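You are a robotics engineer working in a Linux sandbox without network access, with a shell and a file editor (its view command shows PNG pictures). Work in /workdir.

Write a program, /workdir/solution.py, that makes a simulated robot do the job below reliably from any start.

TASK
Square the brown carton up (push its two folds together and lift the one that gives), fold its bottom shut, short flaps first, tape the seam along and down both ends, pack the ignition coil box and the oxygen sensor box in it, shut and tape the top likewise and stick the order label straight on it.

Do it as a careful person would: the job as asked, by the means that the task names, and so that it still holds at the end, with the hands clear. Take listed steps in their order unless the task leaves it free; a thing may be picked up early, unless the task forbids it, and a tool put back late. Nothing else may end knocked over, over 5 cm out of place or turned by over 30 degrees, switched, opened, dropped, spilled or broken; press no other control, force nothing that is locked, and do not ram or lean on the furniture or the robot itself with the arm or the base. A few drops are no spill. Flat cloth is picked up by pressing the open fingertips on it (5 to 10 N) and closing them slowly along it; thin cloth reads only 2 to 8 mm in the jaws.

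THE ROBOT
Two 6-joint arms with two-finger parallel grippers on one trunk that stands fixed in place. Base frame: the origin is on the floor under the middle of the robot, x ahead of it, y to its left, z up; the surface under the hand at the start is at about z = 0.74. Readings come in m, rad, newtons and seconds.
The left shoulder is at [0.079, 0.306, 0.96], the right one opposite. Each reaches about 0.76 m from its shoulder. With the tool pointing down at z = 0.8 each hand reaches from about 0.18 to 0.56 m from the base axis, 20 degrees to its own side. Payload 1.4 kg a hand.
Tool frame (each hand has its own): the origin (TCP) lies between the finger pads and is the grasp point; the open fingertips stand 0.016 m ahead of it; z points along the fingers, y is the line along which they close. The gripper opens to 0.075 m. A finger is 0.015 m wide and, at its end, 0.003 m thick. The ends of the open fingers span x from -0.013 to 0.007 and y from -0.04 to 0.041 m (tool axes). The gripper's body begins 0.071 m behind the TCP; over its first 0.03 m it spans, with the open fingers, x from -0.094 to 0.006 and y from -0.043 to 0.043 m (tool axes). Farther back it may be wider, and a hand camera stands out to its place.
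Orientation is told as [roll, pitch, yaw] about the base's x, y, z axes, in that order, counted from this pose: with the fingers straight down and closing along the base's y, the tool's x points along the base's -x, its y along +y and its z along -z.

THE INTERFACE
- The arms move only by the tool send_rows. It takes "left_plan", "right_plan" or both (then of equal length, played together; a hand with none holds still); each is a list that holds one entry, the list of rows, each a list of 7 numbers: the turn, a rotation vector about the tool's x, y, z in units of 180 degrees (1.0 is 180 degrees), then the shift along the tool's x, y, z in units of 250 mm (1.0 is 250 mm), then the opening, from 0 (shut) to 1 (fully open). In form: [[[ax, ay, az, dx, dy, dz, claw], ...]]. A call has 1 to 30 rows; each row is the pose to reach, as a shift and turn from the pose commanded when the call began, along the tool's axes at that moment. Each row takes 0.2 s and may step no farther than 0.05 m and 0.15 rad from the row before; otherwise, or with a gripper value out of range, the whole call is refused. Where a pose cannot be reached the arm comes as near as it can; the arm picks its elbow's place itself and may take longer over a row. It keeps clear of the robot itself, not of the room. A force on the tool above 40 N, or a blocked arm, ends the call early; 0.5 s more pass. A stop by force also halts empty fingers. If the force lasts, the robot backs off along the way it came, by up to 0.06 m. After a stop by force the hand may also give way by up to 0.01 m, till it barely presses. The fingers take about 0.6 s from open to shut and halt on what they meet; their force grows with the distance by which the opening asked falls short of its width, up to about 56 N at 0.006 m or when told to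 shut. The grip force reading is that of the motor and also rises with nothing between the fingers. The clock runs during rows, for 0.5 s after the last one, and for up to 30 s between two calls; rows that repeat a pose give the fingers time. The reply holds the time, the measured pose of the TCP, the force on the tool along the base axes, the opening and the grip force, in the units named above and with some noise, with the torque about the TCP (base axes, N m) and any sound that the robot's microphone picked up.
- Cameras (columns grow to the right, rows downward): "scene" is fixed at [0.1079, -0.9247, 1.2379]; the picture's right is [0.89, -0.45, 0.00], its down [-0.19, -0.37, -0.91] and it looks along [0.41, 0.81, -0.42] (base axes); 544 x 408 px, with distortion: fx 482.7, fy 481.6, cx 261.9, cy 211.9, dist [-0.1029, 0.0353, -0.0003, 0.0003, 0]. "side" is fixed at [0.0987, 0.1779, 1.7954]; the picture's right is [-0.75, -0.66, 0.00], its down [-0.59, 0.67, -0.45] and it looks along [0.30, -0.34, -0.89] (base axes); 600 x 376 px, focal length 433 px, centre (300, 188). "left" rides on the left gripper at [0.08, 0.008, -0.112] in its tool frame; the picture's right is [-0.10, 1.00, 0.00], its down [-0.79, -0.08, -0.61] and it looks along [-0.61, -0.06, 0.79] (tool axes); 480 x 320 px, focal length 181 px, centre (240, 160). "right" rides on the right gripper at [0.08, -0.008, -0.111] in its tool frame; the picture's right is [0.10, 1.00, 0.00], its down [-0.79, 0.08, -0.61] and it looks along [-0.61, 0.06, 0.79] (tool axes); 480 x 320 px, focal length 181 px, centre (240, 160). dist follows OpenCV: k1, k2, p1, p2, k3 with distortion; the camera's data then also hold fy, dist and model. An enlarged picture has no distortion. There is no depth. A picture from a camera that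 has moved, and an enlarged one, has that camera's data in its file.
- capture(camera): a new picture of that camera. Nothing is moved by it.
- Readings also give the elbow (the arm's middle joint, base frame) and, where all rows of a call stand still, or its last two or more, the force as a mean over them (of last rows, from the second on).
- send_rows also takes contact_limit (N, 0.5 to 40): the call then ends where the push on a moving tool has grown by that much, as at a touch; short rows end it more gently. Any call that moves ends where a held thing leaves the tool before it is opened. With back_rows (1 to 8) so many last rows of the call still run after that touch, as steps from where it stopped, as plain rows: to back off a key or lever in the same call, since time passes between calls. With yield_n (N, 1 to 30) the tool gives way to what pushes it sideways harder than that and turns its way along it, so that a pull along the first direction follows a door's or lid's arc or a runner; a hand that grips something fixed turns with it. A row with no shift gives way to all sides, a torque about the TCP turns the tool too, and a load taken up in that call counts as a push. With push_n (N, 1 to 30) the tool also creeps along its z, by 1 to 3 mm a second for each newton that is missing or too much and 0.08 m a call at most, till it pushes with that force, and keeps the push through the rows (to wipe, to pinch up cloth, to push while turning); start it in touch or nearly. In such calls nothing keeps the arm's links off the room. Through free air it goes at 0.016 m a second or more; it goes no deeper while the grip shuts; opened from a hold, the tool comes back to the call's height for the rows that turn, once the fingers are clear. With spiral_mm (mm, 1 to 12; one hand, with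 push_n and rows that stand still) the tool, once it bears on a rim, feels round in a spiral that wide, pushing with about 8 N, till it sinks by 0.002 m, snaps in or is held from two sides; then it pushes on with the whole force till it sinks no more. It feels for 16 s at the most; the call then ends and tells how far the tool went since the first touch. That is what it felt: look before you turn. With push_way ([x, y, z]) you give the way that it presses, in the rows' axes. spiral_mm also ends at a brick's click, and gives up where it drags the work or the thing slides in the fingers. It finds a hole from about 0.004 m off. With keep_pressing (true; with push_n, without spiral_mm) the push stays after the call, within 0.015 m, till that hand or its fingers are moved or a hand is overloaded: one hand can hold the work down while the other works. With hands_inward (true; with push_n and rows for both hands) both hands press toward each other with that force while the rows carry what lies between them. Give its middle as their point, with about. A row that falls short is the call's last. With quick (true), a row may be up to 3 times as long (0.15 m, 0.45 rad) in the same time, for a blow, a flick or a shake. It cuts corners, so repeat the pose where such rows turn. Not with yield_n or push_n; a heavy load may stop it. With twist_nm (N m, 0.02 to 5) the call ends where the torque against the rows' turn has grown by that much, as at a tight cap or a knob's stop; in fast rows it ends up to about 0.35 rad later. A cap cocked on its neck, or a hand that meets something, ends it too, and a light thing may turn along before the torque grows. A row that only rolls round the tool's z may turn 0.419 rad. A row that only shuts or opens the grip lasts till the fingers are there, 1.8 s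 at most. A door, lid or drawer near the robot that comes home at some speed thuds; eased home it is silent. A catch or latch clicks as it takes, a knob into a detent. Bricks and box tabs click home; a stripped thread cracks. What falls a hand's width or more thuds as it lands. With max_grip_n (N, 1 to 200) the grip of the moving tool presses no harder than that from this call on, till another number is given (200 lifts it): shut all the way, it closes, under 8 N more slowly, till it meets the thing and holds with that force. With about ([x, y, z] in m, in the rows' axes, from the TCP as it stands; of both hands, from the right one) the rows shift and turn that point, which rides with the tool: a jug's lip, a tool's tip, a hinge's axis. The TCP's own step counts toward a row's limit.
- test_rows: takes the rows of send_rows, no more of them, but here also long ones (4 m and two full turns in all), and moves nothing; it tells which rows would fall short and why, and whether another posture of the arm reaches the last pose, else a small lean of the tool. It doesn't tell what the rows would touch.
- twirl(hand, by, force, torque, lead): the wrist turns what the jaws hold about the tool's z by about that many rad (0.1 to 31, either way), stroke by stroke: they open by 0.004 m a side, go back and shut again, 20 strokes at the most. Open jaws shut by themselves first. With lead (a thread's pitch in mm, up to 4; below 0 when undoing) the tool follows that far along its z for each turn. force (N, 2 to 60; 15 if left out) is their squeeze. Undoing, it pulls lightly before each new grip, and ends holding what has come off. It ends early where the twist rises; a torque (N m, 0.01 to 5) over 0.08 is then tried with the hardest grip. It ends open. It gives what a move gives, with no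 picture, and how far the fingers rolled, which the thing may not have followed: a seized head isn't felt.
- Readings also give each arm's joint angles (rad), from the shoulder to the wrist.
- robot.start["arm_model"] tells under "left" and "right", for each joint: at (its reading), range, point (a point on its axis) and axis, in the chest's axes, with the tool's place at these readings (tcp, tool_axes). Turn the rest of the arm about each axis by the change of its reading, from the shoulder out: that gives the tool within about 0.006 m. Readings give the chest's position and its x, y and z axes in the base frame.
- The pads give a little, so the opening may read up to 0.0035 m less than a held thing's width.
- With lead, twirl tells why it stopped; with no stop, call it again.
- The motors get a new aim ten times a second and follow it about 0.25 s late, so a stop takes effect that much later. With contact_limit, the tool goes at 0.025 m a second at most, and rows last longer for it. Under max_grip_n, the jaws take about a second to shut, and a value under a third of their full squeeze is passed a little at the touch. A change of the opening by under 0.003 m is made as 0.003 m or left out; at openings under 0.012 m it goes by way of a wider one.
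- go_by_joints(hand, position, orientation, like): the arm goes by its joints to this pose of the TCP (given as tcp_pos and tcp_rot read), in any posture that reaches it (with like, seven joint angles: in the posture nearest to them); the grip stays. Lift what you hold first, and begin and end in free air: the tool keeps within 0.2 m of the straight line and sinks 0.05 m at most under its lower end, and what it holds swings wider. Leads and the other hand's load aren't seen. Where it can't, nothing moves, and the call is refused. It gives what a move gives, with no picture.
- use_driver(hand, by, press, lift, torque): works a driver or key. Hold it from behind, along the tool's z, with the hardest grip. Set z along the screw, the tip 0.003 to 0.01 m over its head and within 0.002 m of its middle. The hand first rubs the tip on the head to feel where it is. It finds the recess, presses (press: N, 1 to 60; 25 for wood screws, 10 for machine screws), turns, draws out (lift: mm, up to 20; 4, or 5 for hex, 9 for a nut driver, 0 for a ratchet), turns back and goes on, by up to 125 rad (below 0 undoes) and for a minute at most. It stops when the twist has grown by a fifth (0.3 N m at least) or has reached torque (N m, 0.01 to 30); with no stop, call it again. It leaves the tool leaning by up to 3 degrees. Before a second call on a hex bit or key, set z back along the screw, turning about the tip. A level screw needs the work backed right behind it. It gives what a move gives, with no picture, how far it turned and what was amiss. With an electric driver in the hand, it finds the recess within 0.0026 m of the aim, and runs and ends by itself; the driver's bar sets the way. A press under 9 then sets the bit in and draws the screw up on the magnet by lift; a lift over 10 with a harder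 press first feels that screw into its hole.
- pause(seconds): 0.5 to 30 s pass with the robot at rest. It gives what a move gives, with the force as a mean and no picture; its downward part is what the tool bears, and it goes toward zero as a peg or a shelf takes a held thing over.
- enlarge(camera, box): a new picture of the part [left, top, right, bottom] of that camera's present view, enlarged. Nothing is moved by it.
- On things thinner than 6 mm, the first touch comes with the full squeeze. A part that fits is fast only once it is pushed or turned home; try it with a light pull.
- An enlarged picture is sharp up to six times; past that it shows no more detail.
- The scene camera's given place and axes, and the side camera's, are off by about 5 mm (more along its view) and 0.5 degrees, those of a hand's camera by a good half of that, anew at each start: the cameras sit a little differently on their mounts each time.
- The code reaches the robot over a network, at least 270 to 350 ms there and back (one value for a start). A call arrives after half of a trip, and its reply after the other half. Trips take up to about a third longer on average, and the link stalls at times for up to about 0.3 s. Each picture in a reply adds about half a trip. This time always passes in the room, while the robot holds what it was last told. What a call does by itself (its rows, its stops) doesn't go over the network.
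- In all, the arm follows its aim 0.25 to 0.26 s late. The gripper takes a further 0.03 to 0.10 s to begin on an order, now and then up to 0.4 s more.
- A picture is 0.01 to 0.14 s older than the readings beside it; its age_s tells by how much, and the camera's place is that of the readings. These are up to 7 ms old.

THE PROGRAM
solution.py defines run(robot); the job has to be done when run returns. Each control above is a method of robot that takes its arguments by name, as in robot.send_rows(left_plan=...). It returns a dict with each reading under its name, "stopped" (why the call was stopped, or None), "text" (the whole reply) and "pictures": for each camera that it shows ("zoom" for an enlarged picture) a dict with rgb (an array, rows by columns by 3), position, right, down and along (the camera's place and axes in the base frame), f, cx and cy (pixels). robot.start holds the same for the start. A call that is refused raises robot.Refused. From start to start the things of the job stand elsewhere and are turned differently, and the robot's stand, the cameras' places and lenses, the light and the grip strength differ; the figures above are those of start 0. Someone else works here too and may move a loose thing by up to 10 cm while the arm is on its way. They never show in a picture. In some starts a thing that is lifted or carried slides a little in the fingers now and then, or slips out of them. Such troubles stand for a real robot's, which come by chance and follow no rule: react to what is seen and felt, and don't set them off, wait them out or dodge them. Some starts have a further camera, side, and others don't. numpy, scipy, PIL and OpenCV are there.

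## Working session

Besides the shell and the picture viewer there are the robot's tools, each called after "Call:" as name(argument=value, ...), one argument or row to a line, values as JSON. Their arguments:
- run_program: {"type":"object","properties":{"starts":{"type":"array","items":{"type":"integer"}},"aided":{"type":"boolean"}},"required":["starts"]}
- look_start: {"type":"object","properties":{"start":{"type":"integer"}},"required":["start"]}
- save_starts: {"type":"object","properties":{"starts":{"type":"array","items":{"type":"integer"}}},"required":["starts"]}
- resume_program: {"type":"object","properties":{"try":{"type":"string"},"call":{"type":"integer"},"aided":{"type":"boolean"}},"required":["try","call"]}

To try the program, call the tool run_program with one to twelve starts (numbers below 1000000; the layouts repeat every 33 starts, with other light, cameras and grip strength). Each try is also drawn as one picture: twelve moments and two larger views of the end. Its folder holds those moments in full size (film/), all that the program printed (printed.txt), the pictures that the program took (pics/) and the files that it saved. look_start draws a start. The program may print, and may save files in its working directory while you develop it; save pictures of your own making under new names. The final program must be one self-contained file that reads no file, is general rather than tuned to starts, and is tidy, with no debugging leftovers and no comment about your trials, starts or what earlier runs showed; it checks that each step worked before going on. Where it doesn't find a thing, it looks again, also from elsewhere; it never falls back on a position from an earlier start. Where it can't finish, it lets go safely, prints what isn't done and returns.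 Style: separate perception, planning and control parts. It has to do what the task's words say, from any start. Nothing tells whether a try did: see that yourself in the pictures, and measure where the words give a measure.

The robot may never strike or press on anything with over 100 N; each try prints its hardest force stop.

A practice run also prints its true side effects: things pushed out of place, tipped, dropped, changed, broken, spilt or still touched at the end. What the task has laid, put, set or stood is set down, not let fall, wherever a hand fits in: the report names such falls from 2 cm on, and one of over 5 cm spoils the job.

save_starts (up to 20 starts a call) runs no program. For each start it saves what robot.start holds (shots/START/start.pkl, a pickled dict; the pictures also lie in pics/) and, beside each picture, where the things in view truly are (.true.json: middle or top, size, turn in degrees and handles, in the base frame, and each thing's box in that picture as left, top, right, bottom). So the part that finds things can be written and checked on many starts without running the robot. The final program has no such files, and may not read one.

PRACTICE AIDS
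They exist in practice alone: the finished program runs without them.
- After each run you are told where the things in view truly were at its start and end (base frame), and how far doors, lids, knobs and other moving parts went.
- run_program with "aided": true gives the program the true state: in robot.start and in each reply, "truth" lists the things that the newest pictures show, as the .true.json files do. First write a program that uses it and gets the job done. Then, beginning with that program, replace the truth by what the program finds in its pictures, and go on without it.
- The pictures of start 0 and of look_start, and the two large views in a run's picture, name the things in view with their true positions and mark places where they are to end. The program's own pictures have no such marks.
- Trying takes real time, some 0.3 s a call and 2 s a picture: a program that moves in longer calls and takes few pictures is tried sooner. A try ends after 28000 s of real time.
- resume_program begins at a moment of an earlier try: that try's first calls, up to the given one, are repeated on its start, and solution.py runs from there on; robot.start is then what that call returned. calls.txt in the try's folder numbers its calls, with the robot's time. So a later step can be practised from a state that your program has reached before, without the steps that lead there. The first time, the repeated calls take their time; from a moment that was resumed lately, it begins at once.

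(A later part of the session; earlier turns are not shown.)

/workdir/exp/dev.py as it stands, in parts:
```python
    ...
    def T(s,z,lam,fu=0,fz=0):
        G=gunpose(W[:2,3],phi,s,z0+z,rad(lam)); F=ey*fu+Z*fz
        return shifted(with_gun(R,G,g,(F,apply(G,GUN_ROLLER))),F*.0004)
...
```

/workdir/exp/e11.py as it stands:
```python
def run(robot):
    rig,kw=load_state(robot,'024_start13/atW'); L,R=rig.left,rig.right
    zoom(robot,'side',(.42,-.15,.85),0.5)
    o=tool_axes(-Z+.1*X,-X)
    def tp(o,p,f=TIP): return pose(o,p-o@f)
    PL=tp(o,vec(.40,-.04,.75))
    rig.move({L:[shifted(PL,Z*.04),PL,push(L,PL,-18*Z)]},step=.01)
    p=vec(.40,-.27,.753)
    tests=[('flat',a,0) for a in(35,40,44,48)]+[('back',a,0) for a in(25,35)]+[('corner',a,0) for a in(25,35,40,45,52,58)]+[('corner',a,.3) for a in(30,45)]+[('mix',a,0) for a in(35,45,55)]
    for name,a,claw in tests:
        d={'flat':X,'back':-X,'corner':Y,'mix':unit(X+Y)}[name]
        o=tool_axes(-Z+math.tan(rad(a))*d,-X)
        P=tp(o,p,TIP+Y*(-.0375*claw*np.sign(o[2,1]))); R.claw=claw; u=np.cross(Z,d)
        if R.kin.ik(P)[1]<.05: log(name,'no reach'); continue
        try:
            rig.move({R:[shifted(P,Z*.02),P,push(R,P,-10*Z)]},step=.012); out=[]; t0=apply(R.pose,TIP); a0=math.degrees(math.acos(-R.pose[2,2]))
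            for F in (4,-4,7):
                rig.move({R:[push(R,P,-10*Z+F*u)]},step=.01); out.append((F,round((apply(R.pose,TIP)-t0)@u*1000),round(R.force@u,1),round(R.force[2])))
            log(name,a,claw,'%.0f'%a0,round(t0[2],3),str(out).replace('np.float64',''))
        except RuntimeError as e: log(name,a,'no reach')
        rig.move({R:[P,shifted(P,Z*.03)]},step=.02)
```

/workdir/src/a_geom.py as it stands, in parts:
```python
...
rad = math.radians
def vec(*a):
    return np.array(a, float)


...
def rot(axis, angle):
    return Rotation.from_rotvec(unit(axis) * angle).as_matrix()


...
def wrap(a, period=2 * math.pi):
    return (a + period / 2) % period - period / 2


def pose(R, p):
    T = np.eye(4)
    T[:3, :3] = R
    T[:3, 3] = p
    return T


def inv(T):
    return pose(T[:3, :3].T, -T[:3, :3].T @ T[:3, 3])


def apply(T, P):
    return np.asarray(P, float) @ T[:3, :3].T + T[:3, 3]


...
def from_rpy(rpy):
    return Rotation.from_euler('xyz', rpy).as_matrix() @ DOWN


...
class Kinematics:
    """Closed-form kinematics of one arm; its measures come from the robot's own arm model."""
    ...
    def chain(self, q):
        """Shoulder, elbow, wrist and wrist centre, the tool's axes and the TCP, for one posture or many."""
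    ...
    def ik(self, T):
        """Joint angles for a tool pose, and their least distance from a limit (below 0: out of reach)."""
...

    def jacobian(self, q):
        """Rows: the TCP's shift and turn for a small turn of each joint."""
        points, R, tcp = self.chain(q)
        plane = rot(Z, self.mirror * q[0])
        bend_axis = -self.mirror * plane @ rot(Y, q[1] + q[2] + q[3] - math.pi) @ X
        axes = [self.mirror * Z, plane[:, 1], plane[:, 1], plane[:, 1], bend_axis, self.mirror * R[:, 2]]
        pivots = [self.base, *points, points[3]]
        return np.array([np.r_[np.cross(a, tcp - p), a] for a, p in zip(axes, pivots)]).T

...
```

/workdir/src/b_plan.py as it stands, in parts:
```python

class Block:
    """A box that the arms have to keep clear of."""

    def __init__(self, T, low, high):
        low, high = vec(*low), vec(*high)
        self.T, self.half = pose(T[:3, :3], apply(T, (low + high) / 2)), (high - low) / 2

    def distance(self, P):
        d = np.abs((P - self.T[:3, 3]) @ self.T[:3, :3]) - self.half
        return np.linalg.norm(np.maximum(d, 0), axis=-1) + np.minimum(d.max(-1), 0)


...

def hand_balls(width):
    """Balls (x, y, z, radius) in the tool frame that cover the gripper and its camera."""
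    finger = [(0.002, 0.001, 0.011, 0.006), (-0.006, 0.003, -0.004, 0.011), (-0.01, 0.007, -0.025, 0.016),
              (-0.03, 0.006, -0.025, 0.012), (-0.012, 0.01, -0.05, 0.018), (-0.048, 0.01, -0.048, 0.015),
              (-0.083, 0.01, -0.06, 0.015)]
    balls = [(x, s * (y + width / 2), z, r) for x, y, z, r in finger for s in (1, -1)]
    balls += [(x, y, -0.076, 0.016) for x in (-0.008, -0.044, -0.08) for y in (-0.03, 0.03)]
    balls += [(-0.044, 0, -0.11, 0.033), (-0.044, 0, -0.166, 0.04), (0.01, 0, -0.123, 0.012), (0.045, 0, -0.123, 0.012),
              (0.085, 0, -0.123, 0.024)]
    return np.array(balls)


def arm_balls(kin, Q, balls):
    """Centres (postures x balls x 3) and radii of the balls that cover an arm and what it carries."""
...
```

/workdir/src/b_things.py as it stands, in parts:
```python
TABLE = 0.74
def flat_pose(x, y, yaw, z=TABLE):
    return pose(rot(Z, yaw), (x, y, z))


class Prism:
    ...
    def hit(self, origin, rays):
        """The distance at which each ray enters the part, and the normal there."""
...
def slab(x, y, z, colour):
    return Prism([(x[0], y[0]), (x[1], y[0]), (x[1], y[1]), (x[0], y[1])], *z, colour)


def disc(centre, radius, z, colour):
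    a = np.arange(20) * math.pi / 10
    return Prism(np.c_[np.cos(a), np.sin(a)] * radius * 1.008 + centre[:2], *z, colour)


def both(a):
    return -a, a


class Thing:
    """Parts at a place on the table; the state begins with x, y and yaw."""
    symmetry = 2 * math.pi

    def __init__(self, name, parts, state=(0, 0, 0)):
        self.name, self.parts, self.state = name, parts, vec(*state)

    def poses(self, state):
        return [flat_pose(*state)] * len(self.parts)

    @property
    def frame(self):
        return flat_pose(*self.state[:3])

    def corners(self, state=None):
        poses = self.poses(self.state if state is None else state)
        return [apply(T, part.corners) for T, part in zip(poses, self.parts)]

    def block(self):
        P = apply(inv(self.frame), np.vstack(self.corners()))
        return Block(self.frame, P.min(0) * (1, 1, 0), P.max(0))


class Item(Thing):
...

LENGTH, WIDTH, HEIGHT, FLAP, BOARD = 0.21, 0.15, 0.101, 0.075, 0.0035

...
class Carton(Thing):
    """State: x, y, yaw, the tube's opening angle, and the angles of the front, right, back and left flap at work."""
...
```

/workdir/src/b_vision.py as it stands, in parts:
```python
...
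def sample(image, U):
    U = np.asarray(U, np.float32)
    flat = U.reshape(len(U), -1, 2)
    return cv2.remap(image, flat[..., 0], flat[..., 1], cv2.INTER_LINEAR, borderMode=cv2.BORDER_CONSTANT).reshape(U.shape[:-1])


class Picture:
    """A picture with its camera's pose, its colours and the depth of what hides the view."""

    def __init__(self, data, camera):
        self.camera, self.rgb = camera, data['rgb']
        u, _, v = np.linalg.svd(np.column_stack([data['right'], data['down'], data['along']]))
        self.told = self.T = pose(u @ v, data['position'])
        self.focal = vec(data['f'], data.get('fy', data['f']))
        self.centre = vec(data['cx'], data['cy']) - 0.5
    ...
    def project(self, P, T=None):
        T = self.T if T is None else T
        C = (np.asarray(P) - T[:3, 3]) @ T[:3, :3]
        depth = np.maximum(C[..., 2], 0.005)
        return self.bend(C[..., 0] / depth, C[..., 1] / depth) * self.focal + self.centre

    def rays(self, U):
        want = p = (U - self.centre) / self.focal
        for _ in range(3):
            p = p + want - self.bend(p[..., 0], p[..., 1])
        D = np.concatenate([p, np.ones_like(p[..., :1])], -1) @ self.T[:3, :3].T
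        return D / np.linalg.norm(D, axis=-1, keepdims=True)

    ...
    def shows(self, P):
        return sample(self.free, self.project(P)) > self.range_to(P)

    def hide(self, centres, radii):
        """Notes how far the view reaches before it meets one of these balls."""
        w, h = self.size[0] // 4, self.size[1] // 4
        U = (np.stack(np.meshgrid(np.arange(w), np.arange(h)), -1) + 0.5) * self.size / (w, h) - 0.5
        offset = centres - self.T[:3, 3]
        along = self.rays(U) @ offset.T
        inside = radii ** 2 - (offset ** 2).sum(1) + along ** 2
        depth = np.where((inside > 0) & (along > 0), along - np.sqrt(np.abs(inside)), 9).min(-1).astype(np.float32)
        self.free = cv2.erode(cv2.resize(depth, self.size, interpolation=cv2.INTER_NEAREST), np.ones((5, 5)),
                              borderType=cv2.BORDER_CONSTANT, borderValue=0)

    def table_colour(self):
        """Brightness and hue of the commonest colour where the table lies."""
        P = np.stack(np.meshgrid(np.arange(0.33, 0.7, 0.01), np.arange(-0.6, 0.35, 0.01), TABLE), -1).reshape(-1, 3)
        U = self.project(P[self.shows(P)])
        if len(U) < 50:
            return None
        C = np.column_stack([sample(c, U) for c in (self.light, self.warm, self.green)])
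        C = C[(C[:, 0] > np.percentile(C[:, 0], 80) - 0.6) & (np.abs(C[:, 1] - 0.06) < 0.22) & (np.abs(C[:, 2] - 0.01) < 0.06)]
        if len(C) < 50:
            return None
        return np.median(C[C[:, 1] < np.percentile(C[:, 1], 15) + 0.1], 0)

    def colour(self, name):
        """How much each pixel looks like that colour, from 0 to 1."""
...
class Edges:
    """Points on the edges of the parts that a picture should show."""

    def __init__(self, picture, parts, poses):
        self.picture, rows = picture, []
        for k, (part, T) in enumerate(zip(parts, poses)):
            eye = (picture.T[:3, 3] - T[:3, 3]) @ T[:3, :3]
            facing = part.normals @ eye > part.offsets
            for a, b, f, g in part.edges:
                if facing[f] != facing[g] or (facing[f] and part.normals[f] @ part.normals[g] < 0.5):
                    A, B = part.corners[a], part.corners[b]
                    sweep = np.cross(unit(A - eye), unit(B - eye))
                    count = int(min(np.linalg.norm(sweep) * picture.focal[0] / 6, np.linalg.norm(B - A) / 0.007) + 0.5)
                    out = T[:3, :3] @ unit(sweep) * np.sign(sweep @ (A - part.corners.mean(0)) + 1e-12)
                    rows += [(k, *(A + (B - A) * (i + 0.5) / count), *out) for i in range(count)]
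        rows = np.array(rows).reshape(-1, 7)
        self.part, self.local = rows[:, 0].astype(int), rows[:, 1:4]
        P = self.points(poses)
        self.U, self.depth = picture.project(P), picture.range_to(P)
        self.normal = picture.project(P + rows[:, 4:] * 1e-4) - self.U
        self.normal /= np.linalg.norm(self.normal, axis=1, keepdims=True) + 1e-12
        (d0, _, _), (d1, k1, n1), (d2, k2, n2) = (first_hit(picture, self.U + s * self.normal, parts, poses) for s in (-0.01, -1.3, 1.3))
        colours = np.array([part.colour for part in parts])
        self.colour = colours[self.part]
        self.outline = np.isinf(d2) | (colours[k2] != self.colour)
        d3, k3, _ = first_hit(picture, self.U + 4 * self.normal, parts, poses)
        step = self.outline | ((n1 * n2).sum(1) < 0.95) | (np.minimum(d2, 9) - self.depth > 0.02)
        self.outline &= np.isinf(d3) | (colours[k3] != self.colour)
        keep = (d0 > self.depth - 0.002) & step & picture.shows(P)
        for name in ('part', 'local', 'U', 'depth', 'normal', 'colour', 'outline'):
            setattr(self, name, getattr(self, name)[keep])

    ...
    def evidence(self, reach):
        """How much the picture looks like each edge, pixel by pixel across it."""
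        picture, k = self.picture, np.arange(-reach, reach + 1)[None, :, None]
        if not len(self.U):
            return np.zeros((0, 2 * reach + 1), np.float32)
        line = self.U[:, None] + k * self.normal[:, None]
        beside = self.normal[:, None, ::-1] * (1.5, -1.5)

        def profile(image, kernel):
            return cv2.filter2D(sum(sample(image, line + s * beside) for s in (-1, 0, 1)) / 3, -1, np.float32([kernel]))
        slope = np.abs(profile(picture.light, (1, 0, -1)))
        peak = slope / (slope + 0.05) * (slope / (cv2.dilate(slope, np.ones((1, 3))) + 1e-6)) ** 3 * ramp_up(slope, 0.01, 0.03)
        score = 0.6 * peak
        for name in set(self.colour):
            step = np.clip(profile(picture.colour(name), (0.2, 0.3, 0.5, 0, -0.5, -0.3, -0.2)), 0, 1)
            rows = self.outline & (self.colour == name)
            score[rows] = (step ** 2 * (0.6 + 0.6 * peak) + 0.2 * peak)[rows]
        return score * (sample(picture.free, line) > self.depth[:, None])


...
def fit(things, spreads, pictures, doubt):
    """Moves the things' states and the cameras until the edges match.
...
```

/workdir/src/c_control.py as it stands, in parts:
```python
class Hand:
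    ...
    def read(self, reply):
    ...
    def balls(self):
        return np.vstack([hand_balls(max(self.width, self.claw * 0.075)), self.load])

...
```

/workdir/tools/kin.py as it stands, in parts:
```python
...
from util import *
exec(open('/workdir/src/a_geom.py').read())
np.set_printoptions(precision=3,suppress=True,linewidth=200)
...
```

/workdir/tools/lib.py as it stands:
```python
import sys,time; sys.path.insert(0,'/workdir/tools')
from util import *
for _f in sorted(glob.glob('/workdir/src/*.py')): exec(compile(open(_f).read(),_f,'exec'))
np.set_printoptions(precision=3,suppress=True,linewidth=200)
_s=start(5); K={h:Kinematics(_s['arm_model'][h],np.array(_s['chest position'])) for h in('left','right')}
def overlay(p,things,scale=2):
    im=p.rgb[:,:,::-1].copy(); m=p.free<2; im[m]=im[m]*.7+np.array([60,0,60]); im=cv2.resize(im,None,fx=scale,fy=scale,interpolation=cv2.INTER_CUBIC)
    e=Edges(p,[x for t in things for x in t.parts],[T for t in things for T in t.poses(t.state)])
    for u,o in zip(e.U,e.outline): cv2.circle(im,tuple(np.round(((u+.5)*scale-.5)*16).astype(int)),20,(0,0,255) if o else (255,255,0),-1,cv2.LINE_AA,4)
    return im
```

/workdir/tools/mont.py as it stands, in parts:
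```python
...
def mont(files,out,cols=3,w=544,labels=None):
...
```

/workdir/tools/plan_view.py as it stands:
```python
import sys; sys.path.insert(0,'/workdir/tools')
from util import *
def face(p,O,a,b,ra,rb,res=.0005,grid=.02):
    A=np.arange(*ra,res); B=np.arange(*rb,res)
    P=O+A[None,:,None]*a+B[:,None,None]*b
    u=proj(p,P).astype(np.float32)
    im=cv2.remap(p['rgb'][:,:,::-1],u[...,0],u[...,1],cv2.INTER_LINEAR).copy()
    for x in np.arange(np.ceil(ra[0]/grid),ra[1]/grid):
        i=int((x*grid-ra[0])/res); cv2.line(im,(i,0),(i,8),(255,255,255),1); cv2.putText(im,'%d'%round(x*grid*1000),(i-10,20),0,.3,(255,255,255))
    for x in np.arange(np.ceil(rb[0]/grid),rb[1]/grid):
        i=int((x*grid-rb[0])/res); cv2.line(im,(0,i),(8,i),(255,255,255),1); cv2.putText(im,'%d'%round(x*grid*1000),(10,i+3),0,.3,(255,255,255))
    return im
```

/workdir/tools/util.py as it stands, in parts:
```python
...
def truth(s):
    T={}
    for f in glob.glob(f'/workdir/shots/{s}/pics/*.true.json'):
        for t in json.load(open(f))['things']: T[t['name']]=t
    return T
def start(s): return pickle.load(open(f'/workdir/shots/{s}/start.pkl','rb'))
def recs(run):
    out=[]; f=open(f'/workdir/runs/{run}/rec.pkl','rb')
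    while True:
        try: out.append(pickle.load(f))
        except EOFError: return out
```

View /workdir/view/a.png

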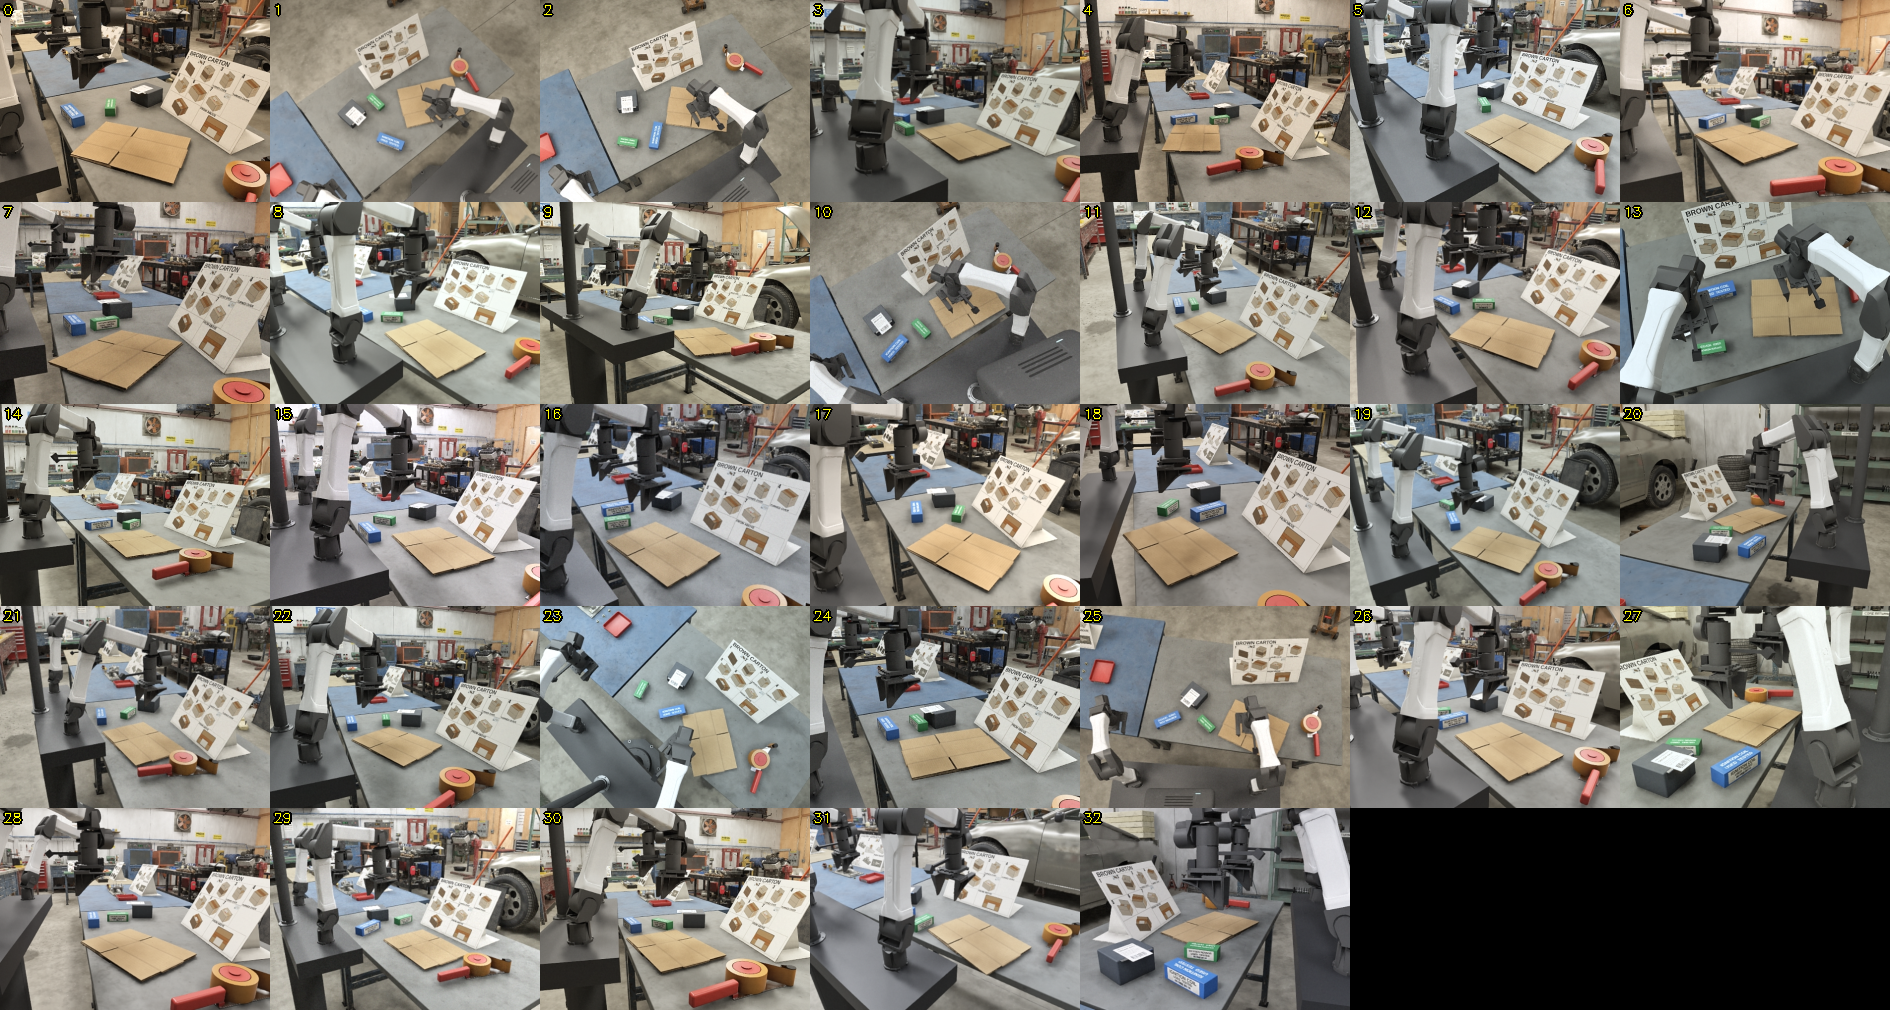

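```bash
cd /workdir && cat > /tmp/c6.py <<'E'
exec(open('/workdir/tools/lib.py').read())
np.set_printoptions(precision=2,suppress=True,linewidth=200,floatmode='fixed',sign=' ')
for run in ('054_start24','054_start5'):
  r=recs(run)
  for h in K:
    E=[];P=[]
    for x in r:
        if h not in x['moved']: continue
        qc=K[h].ik(x['cmd'][h])[0]; q=K[h].ik(pose(from_rpy(x['r'][h+'_tcp_rot']),x['r'][h+'_tcp_pos']))[0]
        tau=K[h].jacobian(q).T@np.r_[x['r'].get(h+'_mean force',x['r'][h+'_ft_force']),x['r'][h+'_moment']]
        E.append(np.degrees(q-qc)); P.append(np.degrees(tau/Kinematics.STIFFNESS))
    E,P=np.array(E),np.array(P); print(run,h,'mean',(E-P).mean(0),'sd',(E-P).std(0),'slope',[round(np.polyfit(P[:,j],E[:,j],1)[0],2) for j in range(6)])
E
python3 /tmp/c6.py | sed 's/np.float64//g'
```

```text
054_start24 left mean [ 0.06  0.01 -0.04 -0.09  0.12 -0.14] sd [ 0.22  0.73  0.40  2.56  0.94  0.38] slope [(0.43), (-0.09), (1.22), (-0.12), (-0.19), (-0.04)]
054_start24 right mean [ 0.00 -0.12 -0.08 -0.36 -0.03  0.21] sd [ 0.28  0.52  0.39  2.14  0.70  0.47] slope [(0.18), (-0.96), (0.64), (-0.04), (-0.23), (-0.02)]
054_start5 left mean [-0.08  0.05  0.39 -0.17  0.15 -0.22] sd [ 0.35  0.81  0.73  2.56  0.68  0.54] slope [(0.0), (-0.63), (1.03), (-0.04), (0.05), (0.1)]
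054_start5 right mean [-0.02  0.03  0.12 -0.22  0.38 -0.13] sd [ 0.23  0.49  0.46  2.39  0.38  0.32] slope [(-1.56), (-1.02), (1.88), (-0.26), (0.08), (-0.19)]
```

```bash
cd /workdir && git init -q 2>/dev/null; printf 'runs\nshots\nview\nstart0\n__pycache__\n' > .gitignore
mv src/b_plan.py src/d_plan.py; mv src/b_vision.py src/c_vision.py; rm src/c_control.py src/d_job.py
python3 - <<'E'
import re
s=open('/workdir/src/a_geom.py').read()
s=s[:s.index("    def jacobian(self, q):")]+'''    def jacobian(self, q, at=None):
        """Rows: the shift of a point on the tool (else the TCP) and the tool's turn, for a small turn of each joint."""
        points, R, tcp = self.chain(q)
        plane = rot(Z, self.mirror * q[0])
        bend_axis = -self.mirror * plane @ rot(Y, q[1] + q[2] + q[3] - math.pi) @ X
        axes = np.array([self.mirror * Z, plane[:, 1], plane[:, 1], plane[:, 1], bend_axis, self.mirror * R[:, 2]])
        return np.hstack([np.cross(axes, (tcp if at is None else at) - [self.base, *points, points[3]]), axes]).T

    def weight(self, q):
        """The torque of the arm's own weight at each joint."""
        (shoulder, elbow, wrist, centre), R, tcp = self.chain(q)
        middles = np.array([(shoulder + elbow) / 2, (elbow + wrist) / 2, (wrist + centre) / 2, centre, tcp + R @ (-0.035, 0, -0.09)])
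        forces = np.outer((1.4, 1.0, 0.45, 0.4, 0.7), -9.81 * Z)
        return np.tril(np.hstack([forces, np.cross(middles - tcp, forces)]) @ self.jacobian(q), 1).sum(0)
'''
open('/workdir/src/a_geom.py','w').write(s)
p=open('/workdir/src/d_plan.py').read()
blk=p[p.index('class Block'):p.index('def hand_balls')]
p=p.replace(blk,''); open('/workdir/src/d_plan.py','w').write(p)
t=open('/workdir/src/b_things.py').read()
t=t.replace('class Thing:',blk[:blk.index('TRUNK')]+'''TRUNK_PARTS = [slab((-0.3, 0.17), both(0.43), (0.79, 0.856), 'dark'), slab((-0.1, 0), both(0.05), (0, 2), 'dark')]
TRUNK = [Block(np.eye(4), part.corners.min(0), part.corners.max(0)) for part in TRUNK_PARTS]


class Thing:''')
t=t.replace("LENGTH, WIDTH, HEIGHT, FLAP",'''ROLL, ROLLER, HANDLE = vec(0.035, 0.0075, 0.029), vec(0.1415, -0.0505, 0.029), vec(-0.055, -0.0125, 0.029)
LABEL_HEIGHT = 0.075


def tape_gun():
    return Thing('tape gun', [disc(ROLL, 0.038, (0.003, 0.055), 'red'), slab((-0.1535, -0.02), (-0.0235, -0.0015), (0.012, 0.046), 'red'),
                              disc(ROLL, 0.055, (0.005, 0.053), 'brown')])


def label_part(height):
    return slab(both(0.05), both(0.032), (height, height + 0.0004), 'white')


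def label_feeder():
    return Thing('label feeder', [label_part(LABEL_HEIGHT), slab((-0.018, 0.092), both(0.06), (0, LABEL_HEIGHT - 0.001), 'dark')])


class Leaflet(Thing):
    """A sheet that leans back from the middle of its lower edge."""
    LEAN = pose(rot(Y, rad(35)), 0)

    def __init__(self):
        super().__init__('leaflet', [slab((0, 0.001), both(0.21), (0, 0.322), 'white')])

    def poses(self, state):
        return [flat_pose(*state) @ self.LEAN]

    def block(self):
        return Block(self.frame @ self.LEAN, (0, -0.21, 0), (0.1, 0.21, 0.322))


LENGTH, WIDTH, HEIGHT, FLAP''',1)
open('/workdir/src/b_things.py','w').write(t)
v=open('/workdir/src/c_vision.py').read()
v=v.replace('''        """Notes how far the view reaches before it meets one of these balls."""''','''        """Notes how far the view reaches before it meets the trunk or one of these balls."""''')
v=v.replace('''        offset = centres - self.T[:3, 3]
        along = self.rays(U) @ offset.T''','''        rays, offset = self.rays(U.reshape(-1, 2)), centres - self.T[:3, 3]
        along = rays @ offset.T''')
v=v.replace('''along - np.sqrt(np.abs(inside)), 9).min(-1).astype(np.float32)
''','''along - np.sqrt(np.abs(inside)), 9).min(-1)
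        depth = np.min([depth] + [part.hit(self.T[:3, 3], rays)[0] for part in TRUNK_PARTS], 0).reshape(h, w).astype(np.float32)
''')
v=v.replace("def __init__(self, picture, parts, poses):","def __init__(self, picture, parts, poses, unseen_too=False):")
v=v.replace("& step & picture.shows(P)","& step & (unseen_too | picture.shows(P))")
v=v.replace("self.part, self.local = rows[:, 0].astype(int), rows[:, 1:4]","self.part, self.local, self.out = rows[:, 0].astype(int), rows[:, 1:4], rows[:, 4:]")
v=v.replace("P + rows[:, 4:] * 1e-4","P + self.out * 1e-4").replace("('part', 'local', 'U'","('part', 'local', 'out', 'U'")
v=v.replace('''    U = np.asarray(U, np.float32)
''','''    U = np.clip(U, -9, 9999).astype(np.float32)
    if not U.size:
        return np.zeros(U.shape[:-1], np.float32)
''').replace('''        if not len(self.U):
            return np.zeros((0, 2 * reach + 1), np.float32)
''','''        if not len(self.U):
            return np.zeros((0, 2 * reach + 1), np.float32)
''')
v=v.replace("P = np.stack(np.meshgrid(np.arange(0.33, 0.7, 0.01), np.arange(-0.6, 0.35, 0.01), TABLE), -1).reshape(-1, 3)","P = grid((0.33, 0.7), (-0.6, 0.35), 0.01, TABLE).reshape(-1, 3)")
v=v.replace("class Picture:",'''def grid(x, y, step, z):
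    return np.stack(np.meshgrid(np.arange(x[0], x[1] + 1e-6, step), np.arange(y[0], y[1] + 1e-6, step), z), -1)[:, :, 0]


class Picture:''')
v+='''

def likely_places(thing, pictures, count=3):
    """Places over the table where a patch of the first part's colour and size shows."""
    corners = thing.corners()
    patch = np.vstack([c for c, part in zip(corners, thing.parts) if isinstance(thing, Carton) or part is thing.parts[0]])
    P = grid((0.12, 0.95), (-0.85, 0.5), 0.01, patch[:, 2].mean())
    seen = [p.shows(P) for p in pictures]
    share = sum(sample(p.colour(thing.parts[0].colour), p.project(P)) * s for p, s in zip(pictures, seen)) / (sum(seen) + 0.5)
    size = np.linalg.norm(patch[:, :2].std(0)) / 0.025
    blob = cv2.GaussianBlur(share ** 2, (0, 0), size) - cv2.GaussianBlur(share ** 2, (0, 0), 2 * size)
    peaks = np.where(blob >= cv2.dilate(blob, np.ones((11, 11))), blob, -1).ravel()
    return P.reshape(-1, 3)[np.argsort(-peaks)[:count], :2], apply(inv(thing.frame), patch.mean(0))


def search(thing, pictures, yaws):
    """Puts the thing where its outline fits the pictures best, anywhere on the table."""
    places, middle = likely_places(thing, pictures)
    margin = 0.03 * np.linalg.norm(np.ptp(np.vstack(thing.corners()), axis=0)) + 0.003
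    shifts = grid(both(5 * margin), both(5 * margin), margin, 0).reshape(-1, 1, 3)
    best = -np.inf, thing.state
    for place in places:
        for yaw in yaws:
            state = np.r_[place - (rot(Z, yaw) @ middle)[:2], yaw, thing.state[3:]]
            poses, score = thing.poses(state), np.zeros(len(shifts))
            for picture in (p for p in pictures if p.shows(vec(*place, TABLE + middle[2]) + 2 * shifts).any()):
                edges = Edges(picture, thing.parts, poses, unseen_too=True)
                chosen = np.flatnonzero(edges.outline)[::edges.outline.sum() // 50 + 1]
                for name in set(edges.colour[chosen]):
                    rows = chosen[edges.colour[chosen] == name]
                    P, out = edges.points(poses)[rows] + shifts, edges.out[rows] * margin
                    inside, outside = (sample(picture.colour(name), picture.project(P + s * out)) for s in (-1, 1))
                    score += ((inside - outside * 0.8 - 0.1) * picture.shows(P)).sum(1) / len(chosen)
            if score.max() > best[0]:
                state[:2] += shifts[score.argmax(), 0, :2]
                best = score.max(), state
    thing.state = best[1]
    return best[0]


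def table_edge(pictures, things):
    """The table's near edge as a frame whose x points onto the table: the nearest clear line before the things."""
    along = np.arange(-0.6, 0.35, 0.01)
    depths, slopes = np.arange(0.12, 0.42, 0.002), np.arange(-0.3, 0.3, 0.005)
    P = grid((-0.1, 0.64), (along[0], along[-1]), 0.002, TABLE)
    votes, seen = 0, 0.3
    for picture in pictures:
        U, shown = picture.project(P), cv2.erode(picture.shows(P).astype(np.float32), np.ones((3, 15)))
        slope = sum(np.abs(cv2.filter2D(cv2.blur(sample(c, U), (1, 5)), -1, np.float32([(-1, -1, 0, 1, 1)]))) * w
                    for c, w in ((picture.light, 1), (picture.warm, 2)))
        slope = np.maximum(slope - cv2.blur(slope, (21, 1)), 0)
        votes, seen = votes + cv2.dilate(slope / (slope + 0.06), np.ones((1, 3))) * shown, seen + shown
    votes = (votes / seen)[::5].astype(np.float32)
    lines = depths[:, None, None] + slopes[:, None] * along
    support = votes[np.arange(len(along)), np.round((lines + 0.1) / 0.002).astype(int)].mean(-1)
    for thing in things:
        support *= depths[:, None] + slopes * thing.state[1] < thing.state[0] - 0.02
    i, j = np.unravel_index((support * (1 + 3 * depths[:, None])).argmax(), support.shape)
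    return flat_pose(depths[i], 0, -math.atan(slopes[j]))
'''
open('/workdir/src/c_vision.py','w').write(v)
p=open('/workdir/src/d_plan.py').read()
p=p.replace("(-0.012, 0.01, -0.05, 0.018)","(-0.01, 0.012, -0.052, 0.02)")
p=p.replace("for x in (-0.008, -0.044, -0.08) for y in (-0.03, 0.03)]","for x in (-0.008, -0.044, -0.08) for y in (-0.03, 0, 0.03)]")
open('/workdir/src/d_plan.py','w').write(p)
E
cat > tools/survey0.py <<'E'
exec(open('/workdir/tools/lib.py').read())
def pics(st):
    ps=[]
    for cam,d in st['pictures'].items():
        p=Picture(d,cam); C=[];r=[]
        for h in K:
            c,rr=arm_balls(K[h],np.array(st[h+'_joint angles'])[Kinematics.USED][None],hand_balls(.075)); c=c[0]
            if h==cam: c,rr=c[:-3],rr[:-3]
            else: rr=rr+.015
            C.append(c); r.append(rr)
        p.hide(np.vstack(C),np.concatenate(r)); p.grey=p.table_colour()
        if p.grey is not None: ps.append(p)
    return ps
out={}; ims=[]
for s in map(int,sys.argv[1:]):
    st=start(s); T=truth(s); ps=[p for p in pics(st) if p.camera not in K]; t0=time.time()
    th=[Carton(),Item('coil',(.15,.052,.045),'blue'),Item('sensor',(.11,.045,.04),'green'),label_feeder(),tape_gun(),Leaflet()]
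    line='%2d'%s
    for t,n,dy in zip(th,('brown carton left wall','ignition coil box','oxygen sensor box','order label','red tape gun','leaflet'),(90,0,0,90,0,90)):
        sc=search(t,ps,np.radians(np.arange(-90,90,15)) if t.symmetry<4 or n=='leaflet' else np.radians(np.arange(-180,180,15)))
        tw,cov,q=fit([t],[[.015,.015,.15]+[0]*(len(t.state)-3)],ps,np.diag(([.003]*3+[.005]*3)*len(ps))**2)
        if t is not th[0]:
            for p,T0 in zip(ps,keepT): p.T=T0
        keepT=[p.T for p in ps]
        e='%d %d %d'%(t.state[0]*1e3,t.state[1]*1e3,math.degrees(t.state[2]))
        if n in T:
            yaw=rad(T.get('brown carton inside' if t is th[0] else n)['yaw']+dy); c=vec(*T[n]['centre'])+rot(Z,yaw)@(vec(0,-.105,0) if t is th[0] else vec(-.0965,0,0) if n=='leaflet' else 0*Z)
            e='e%d %d %.0f'%(*np.round((t.state[:2]-c[:2])*1e3),math.degrees(wrap(t.state[2]-yaw,t.symmetry)))
        line+=' |%s %.1f %.2f %s'%(t.name[:2],sc,q[0],e)
    E=table_edge(ps,th); line+=' | E %d %.0f'%(E[0,3]*1e3,math.degrees(math.atan2(E[1,0],E[0,0]))); print(line,'%.0fs'%(time.time()-t0),flush=True)
    out[s]=dict(things={t.name:t.state for t in th},edge=E)
    p=ps[-1]; im=overlay(p,th); a,b=(p.project(apply(E,[(0,-.6,0),(0,.35,0)]))*2).astype(int); cv2.line(im,tuple(a),tuple(b),(0,255,0),2); ims.append(im)
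pickle.dump(out,open('/workdir/view/lay%d.pkl'%len(out),'wb'))
mont(ims,'/workdir/view/a.png',2 if len(ims)<5 else 6,900 if len(ims)<5 else 320,labels=sys.argv[1:])
E
python3 tools/survey0.py 9 13 21 14
```

```text
 9 |ca 1.2 0.92 e-8 -3 -0 |co 1.2 0.91 e-7 -5 -1 |se 1.4 0.90 e-7 -4 -0 |la 1.1 0.68 e-10 -4 0 |ta 0.6 0.67 e0 1 3 |le 0.6 0.38 906 -108 -91 | E 266 -5 3s
13 |ca 1.0 0.98 e-2 -2 -0 |co 1.3 0.80 e-2 -4 0 |se 0.7 0.87 e-1 -6 1 |la 0.4 0.51 e-1 -4 -179 |ta 0.7 0.82 e5 -7 4 |le 0.6 0.60 e-31 3 0 | E 188 -3 3s
21 |ca 0.8 0.94 e0 -11 -0 |co 1.4 0.84 e2 4 -0 |se 1.1 0.86 e2 2 1 |la 0.7 0.66 e0 1 1 |ta 0.7 0.73 e4 -4 2 |le 0.4 0.30 e-42 -54 -13 | E 210 -5 2s
14 |ca 1.2 0.71 e-5 3 -1 |co 0.5 0.70 e-4 7 -0 |se 1.2 0.95 e-6 0 1 |la 0.7 0.56 e-6 4 -1 |ta 1.2 0.84 523 -506 7 |le 0.6 0.90 780 -143 0 | E 314 -1 3s
```

View /workdir/view/a.png

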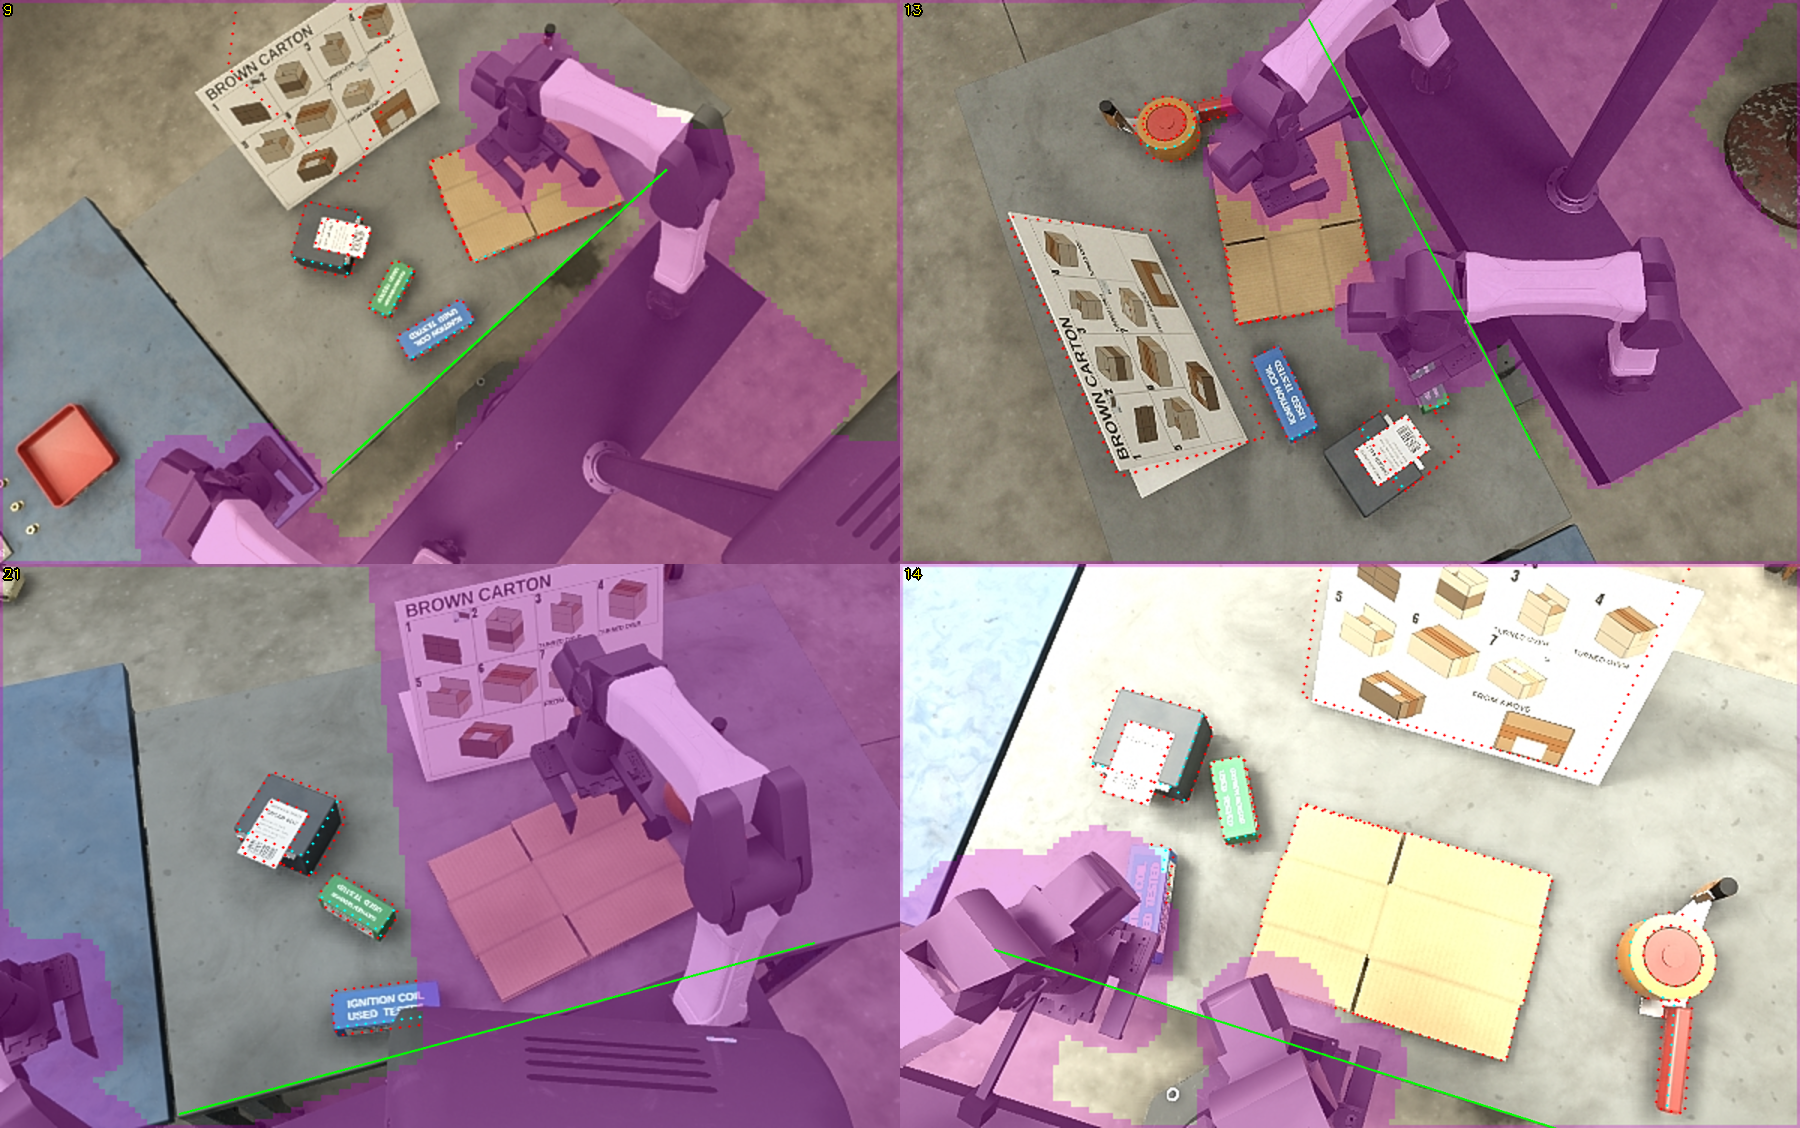

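```bash
cd /workdir && sed -i "s/slab((-0.1, 0), both(0.05), (0, 2), 'dark')/slab((-0.09, -0.01), both(0.04), (0, 1.6), 'dark')/" src/b_things.py && cat > /tmp/l2.py <<'E'
sys_argv=[]
import sys; sys.argv=sys.argv[:1]
src=open('/workdir/tools/survey0.py').read(); exec(src[:src.index('out={}')])
class LF(Leaflet):
    def poses(self,s): return [flat_pose(*s[:3])@pose(rot(Y,s[3]),0)]
for ln in (.28,.29,.297,.31):
  for s,x in ((13,(.627,-.1,.02)),(21,(.606,-.36,-.07)),(9,(.68,-.15,0))):
    t=LF(); t.parts=[slab((0, 0.001), both(0.21), (0, ln), 'white')]; t.state=vec(*x,.45); ps=[p for p in pics(start(s)) if p.camera not in K]
    tw,cov,q=fit([t],[[.03,.03,.1,.1]],ps,np.diag(([.003]*3+[.005]*3)*len(ps))**2); print(ln,s,t.state,q,math.cos(t.state[3])*ln)
from plan_view import face
ims=[]
d=pickle.load(open('/workdir/runs/054_start24/data.pkl','rb'))
import os
for f in sorted(glob.glob('/workdir/runs/0[01]*/v*.png')):
    if 'gun' in f: print(f)
E
python3 /tmp/l2.py
```

```text
0.28 13 [ 0.641 -0.109  0.024  0.592] [0.784] 0.232340098818185
0.28 21 [ 0.616 -0.355 -0.081  0.508] [0.716] 0.24459257909062784
0.28 9 [ 0.734 -0.164 -0.153  0.548] [0.817] 0.2389960585247386
0.29 13 [ 0.615 -0.105  0.013  0.582] [0.843] 0.24228557141107618
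0.29 21 [ 0.614 -0.358 -0.082  0.515] [0.77] 0.2523692419533866
0.29 9 [ 0.723 -0.163 -0.155  0.582] [0.922] 0.2422525734743695
0.297 13 [ 0.622 -0.103  0.015  0.55 ] [0.863] 0.2531933781313295
0.297 21 [ 0.601 -0.357 -0.08   0.534] [0.865] 0.255723600473526
0.297 9 [ 0.716 -0.171 -0.158  0.544] [0.977] 0.25413243464827845
0.31 13 [ 0.636 -0.102  0.021  0.499] [0.876] 0.2722294121199522
0.31 21 [ 0.609 -0.36  -0.085  0.496] [0.8] 0.2725748288409175
0.31 9 [ 0.739 -0.161 -0.145  0.517] [0.976] 0.26954466061722104
```

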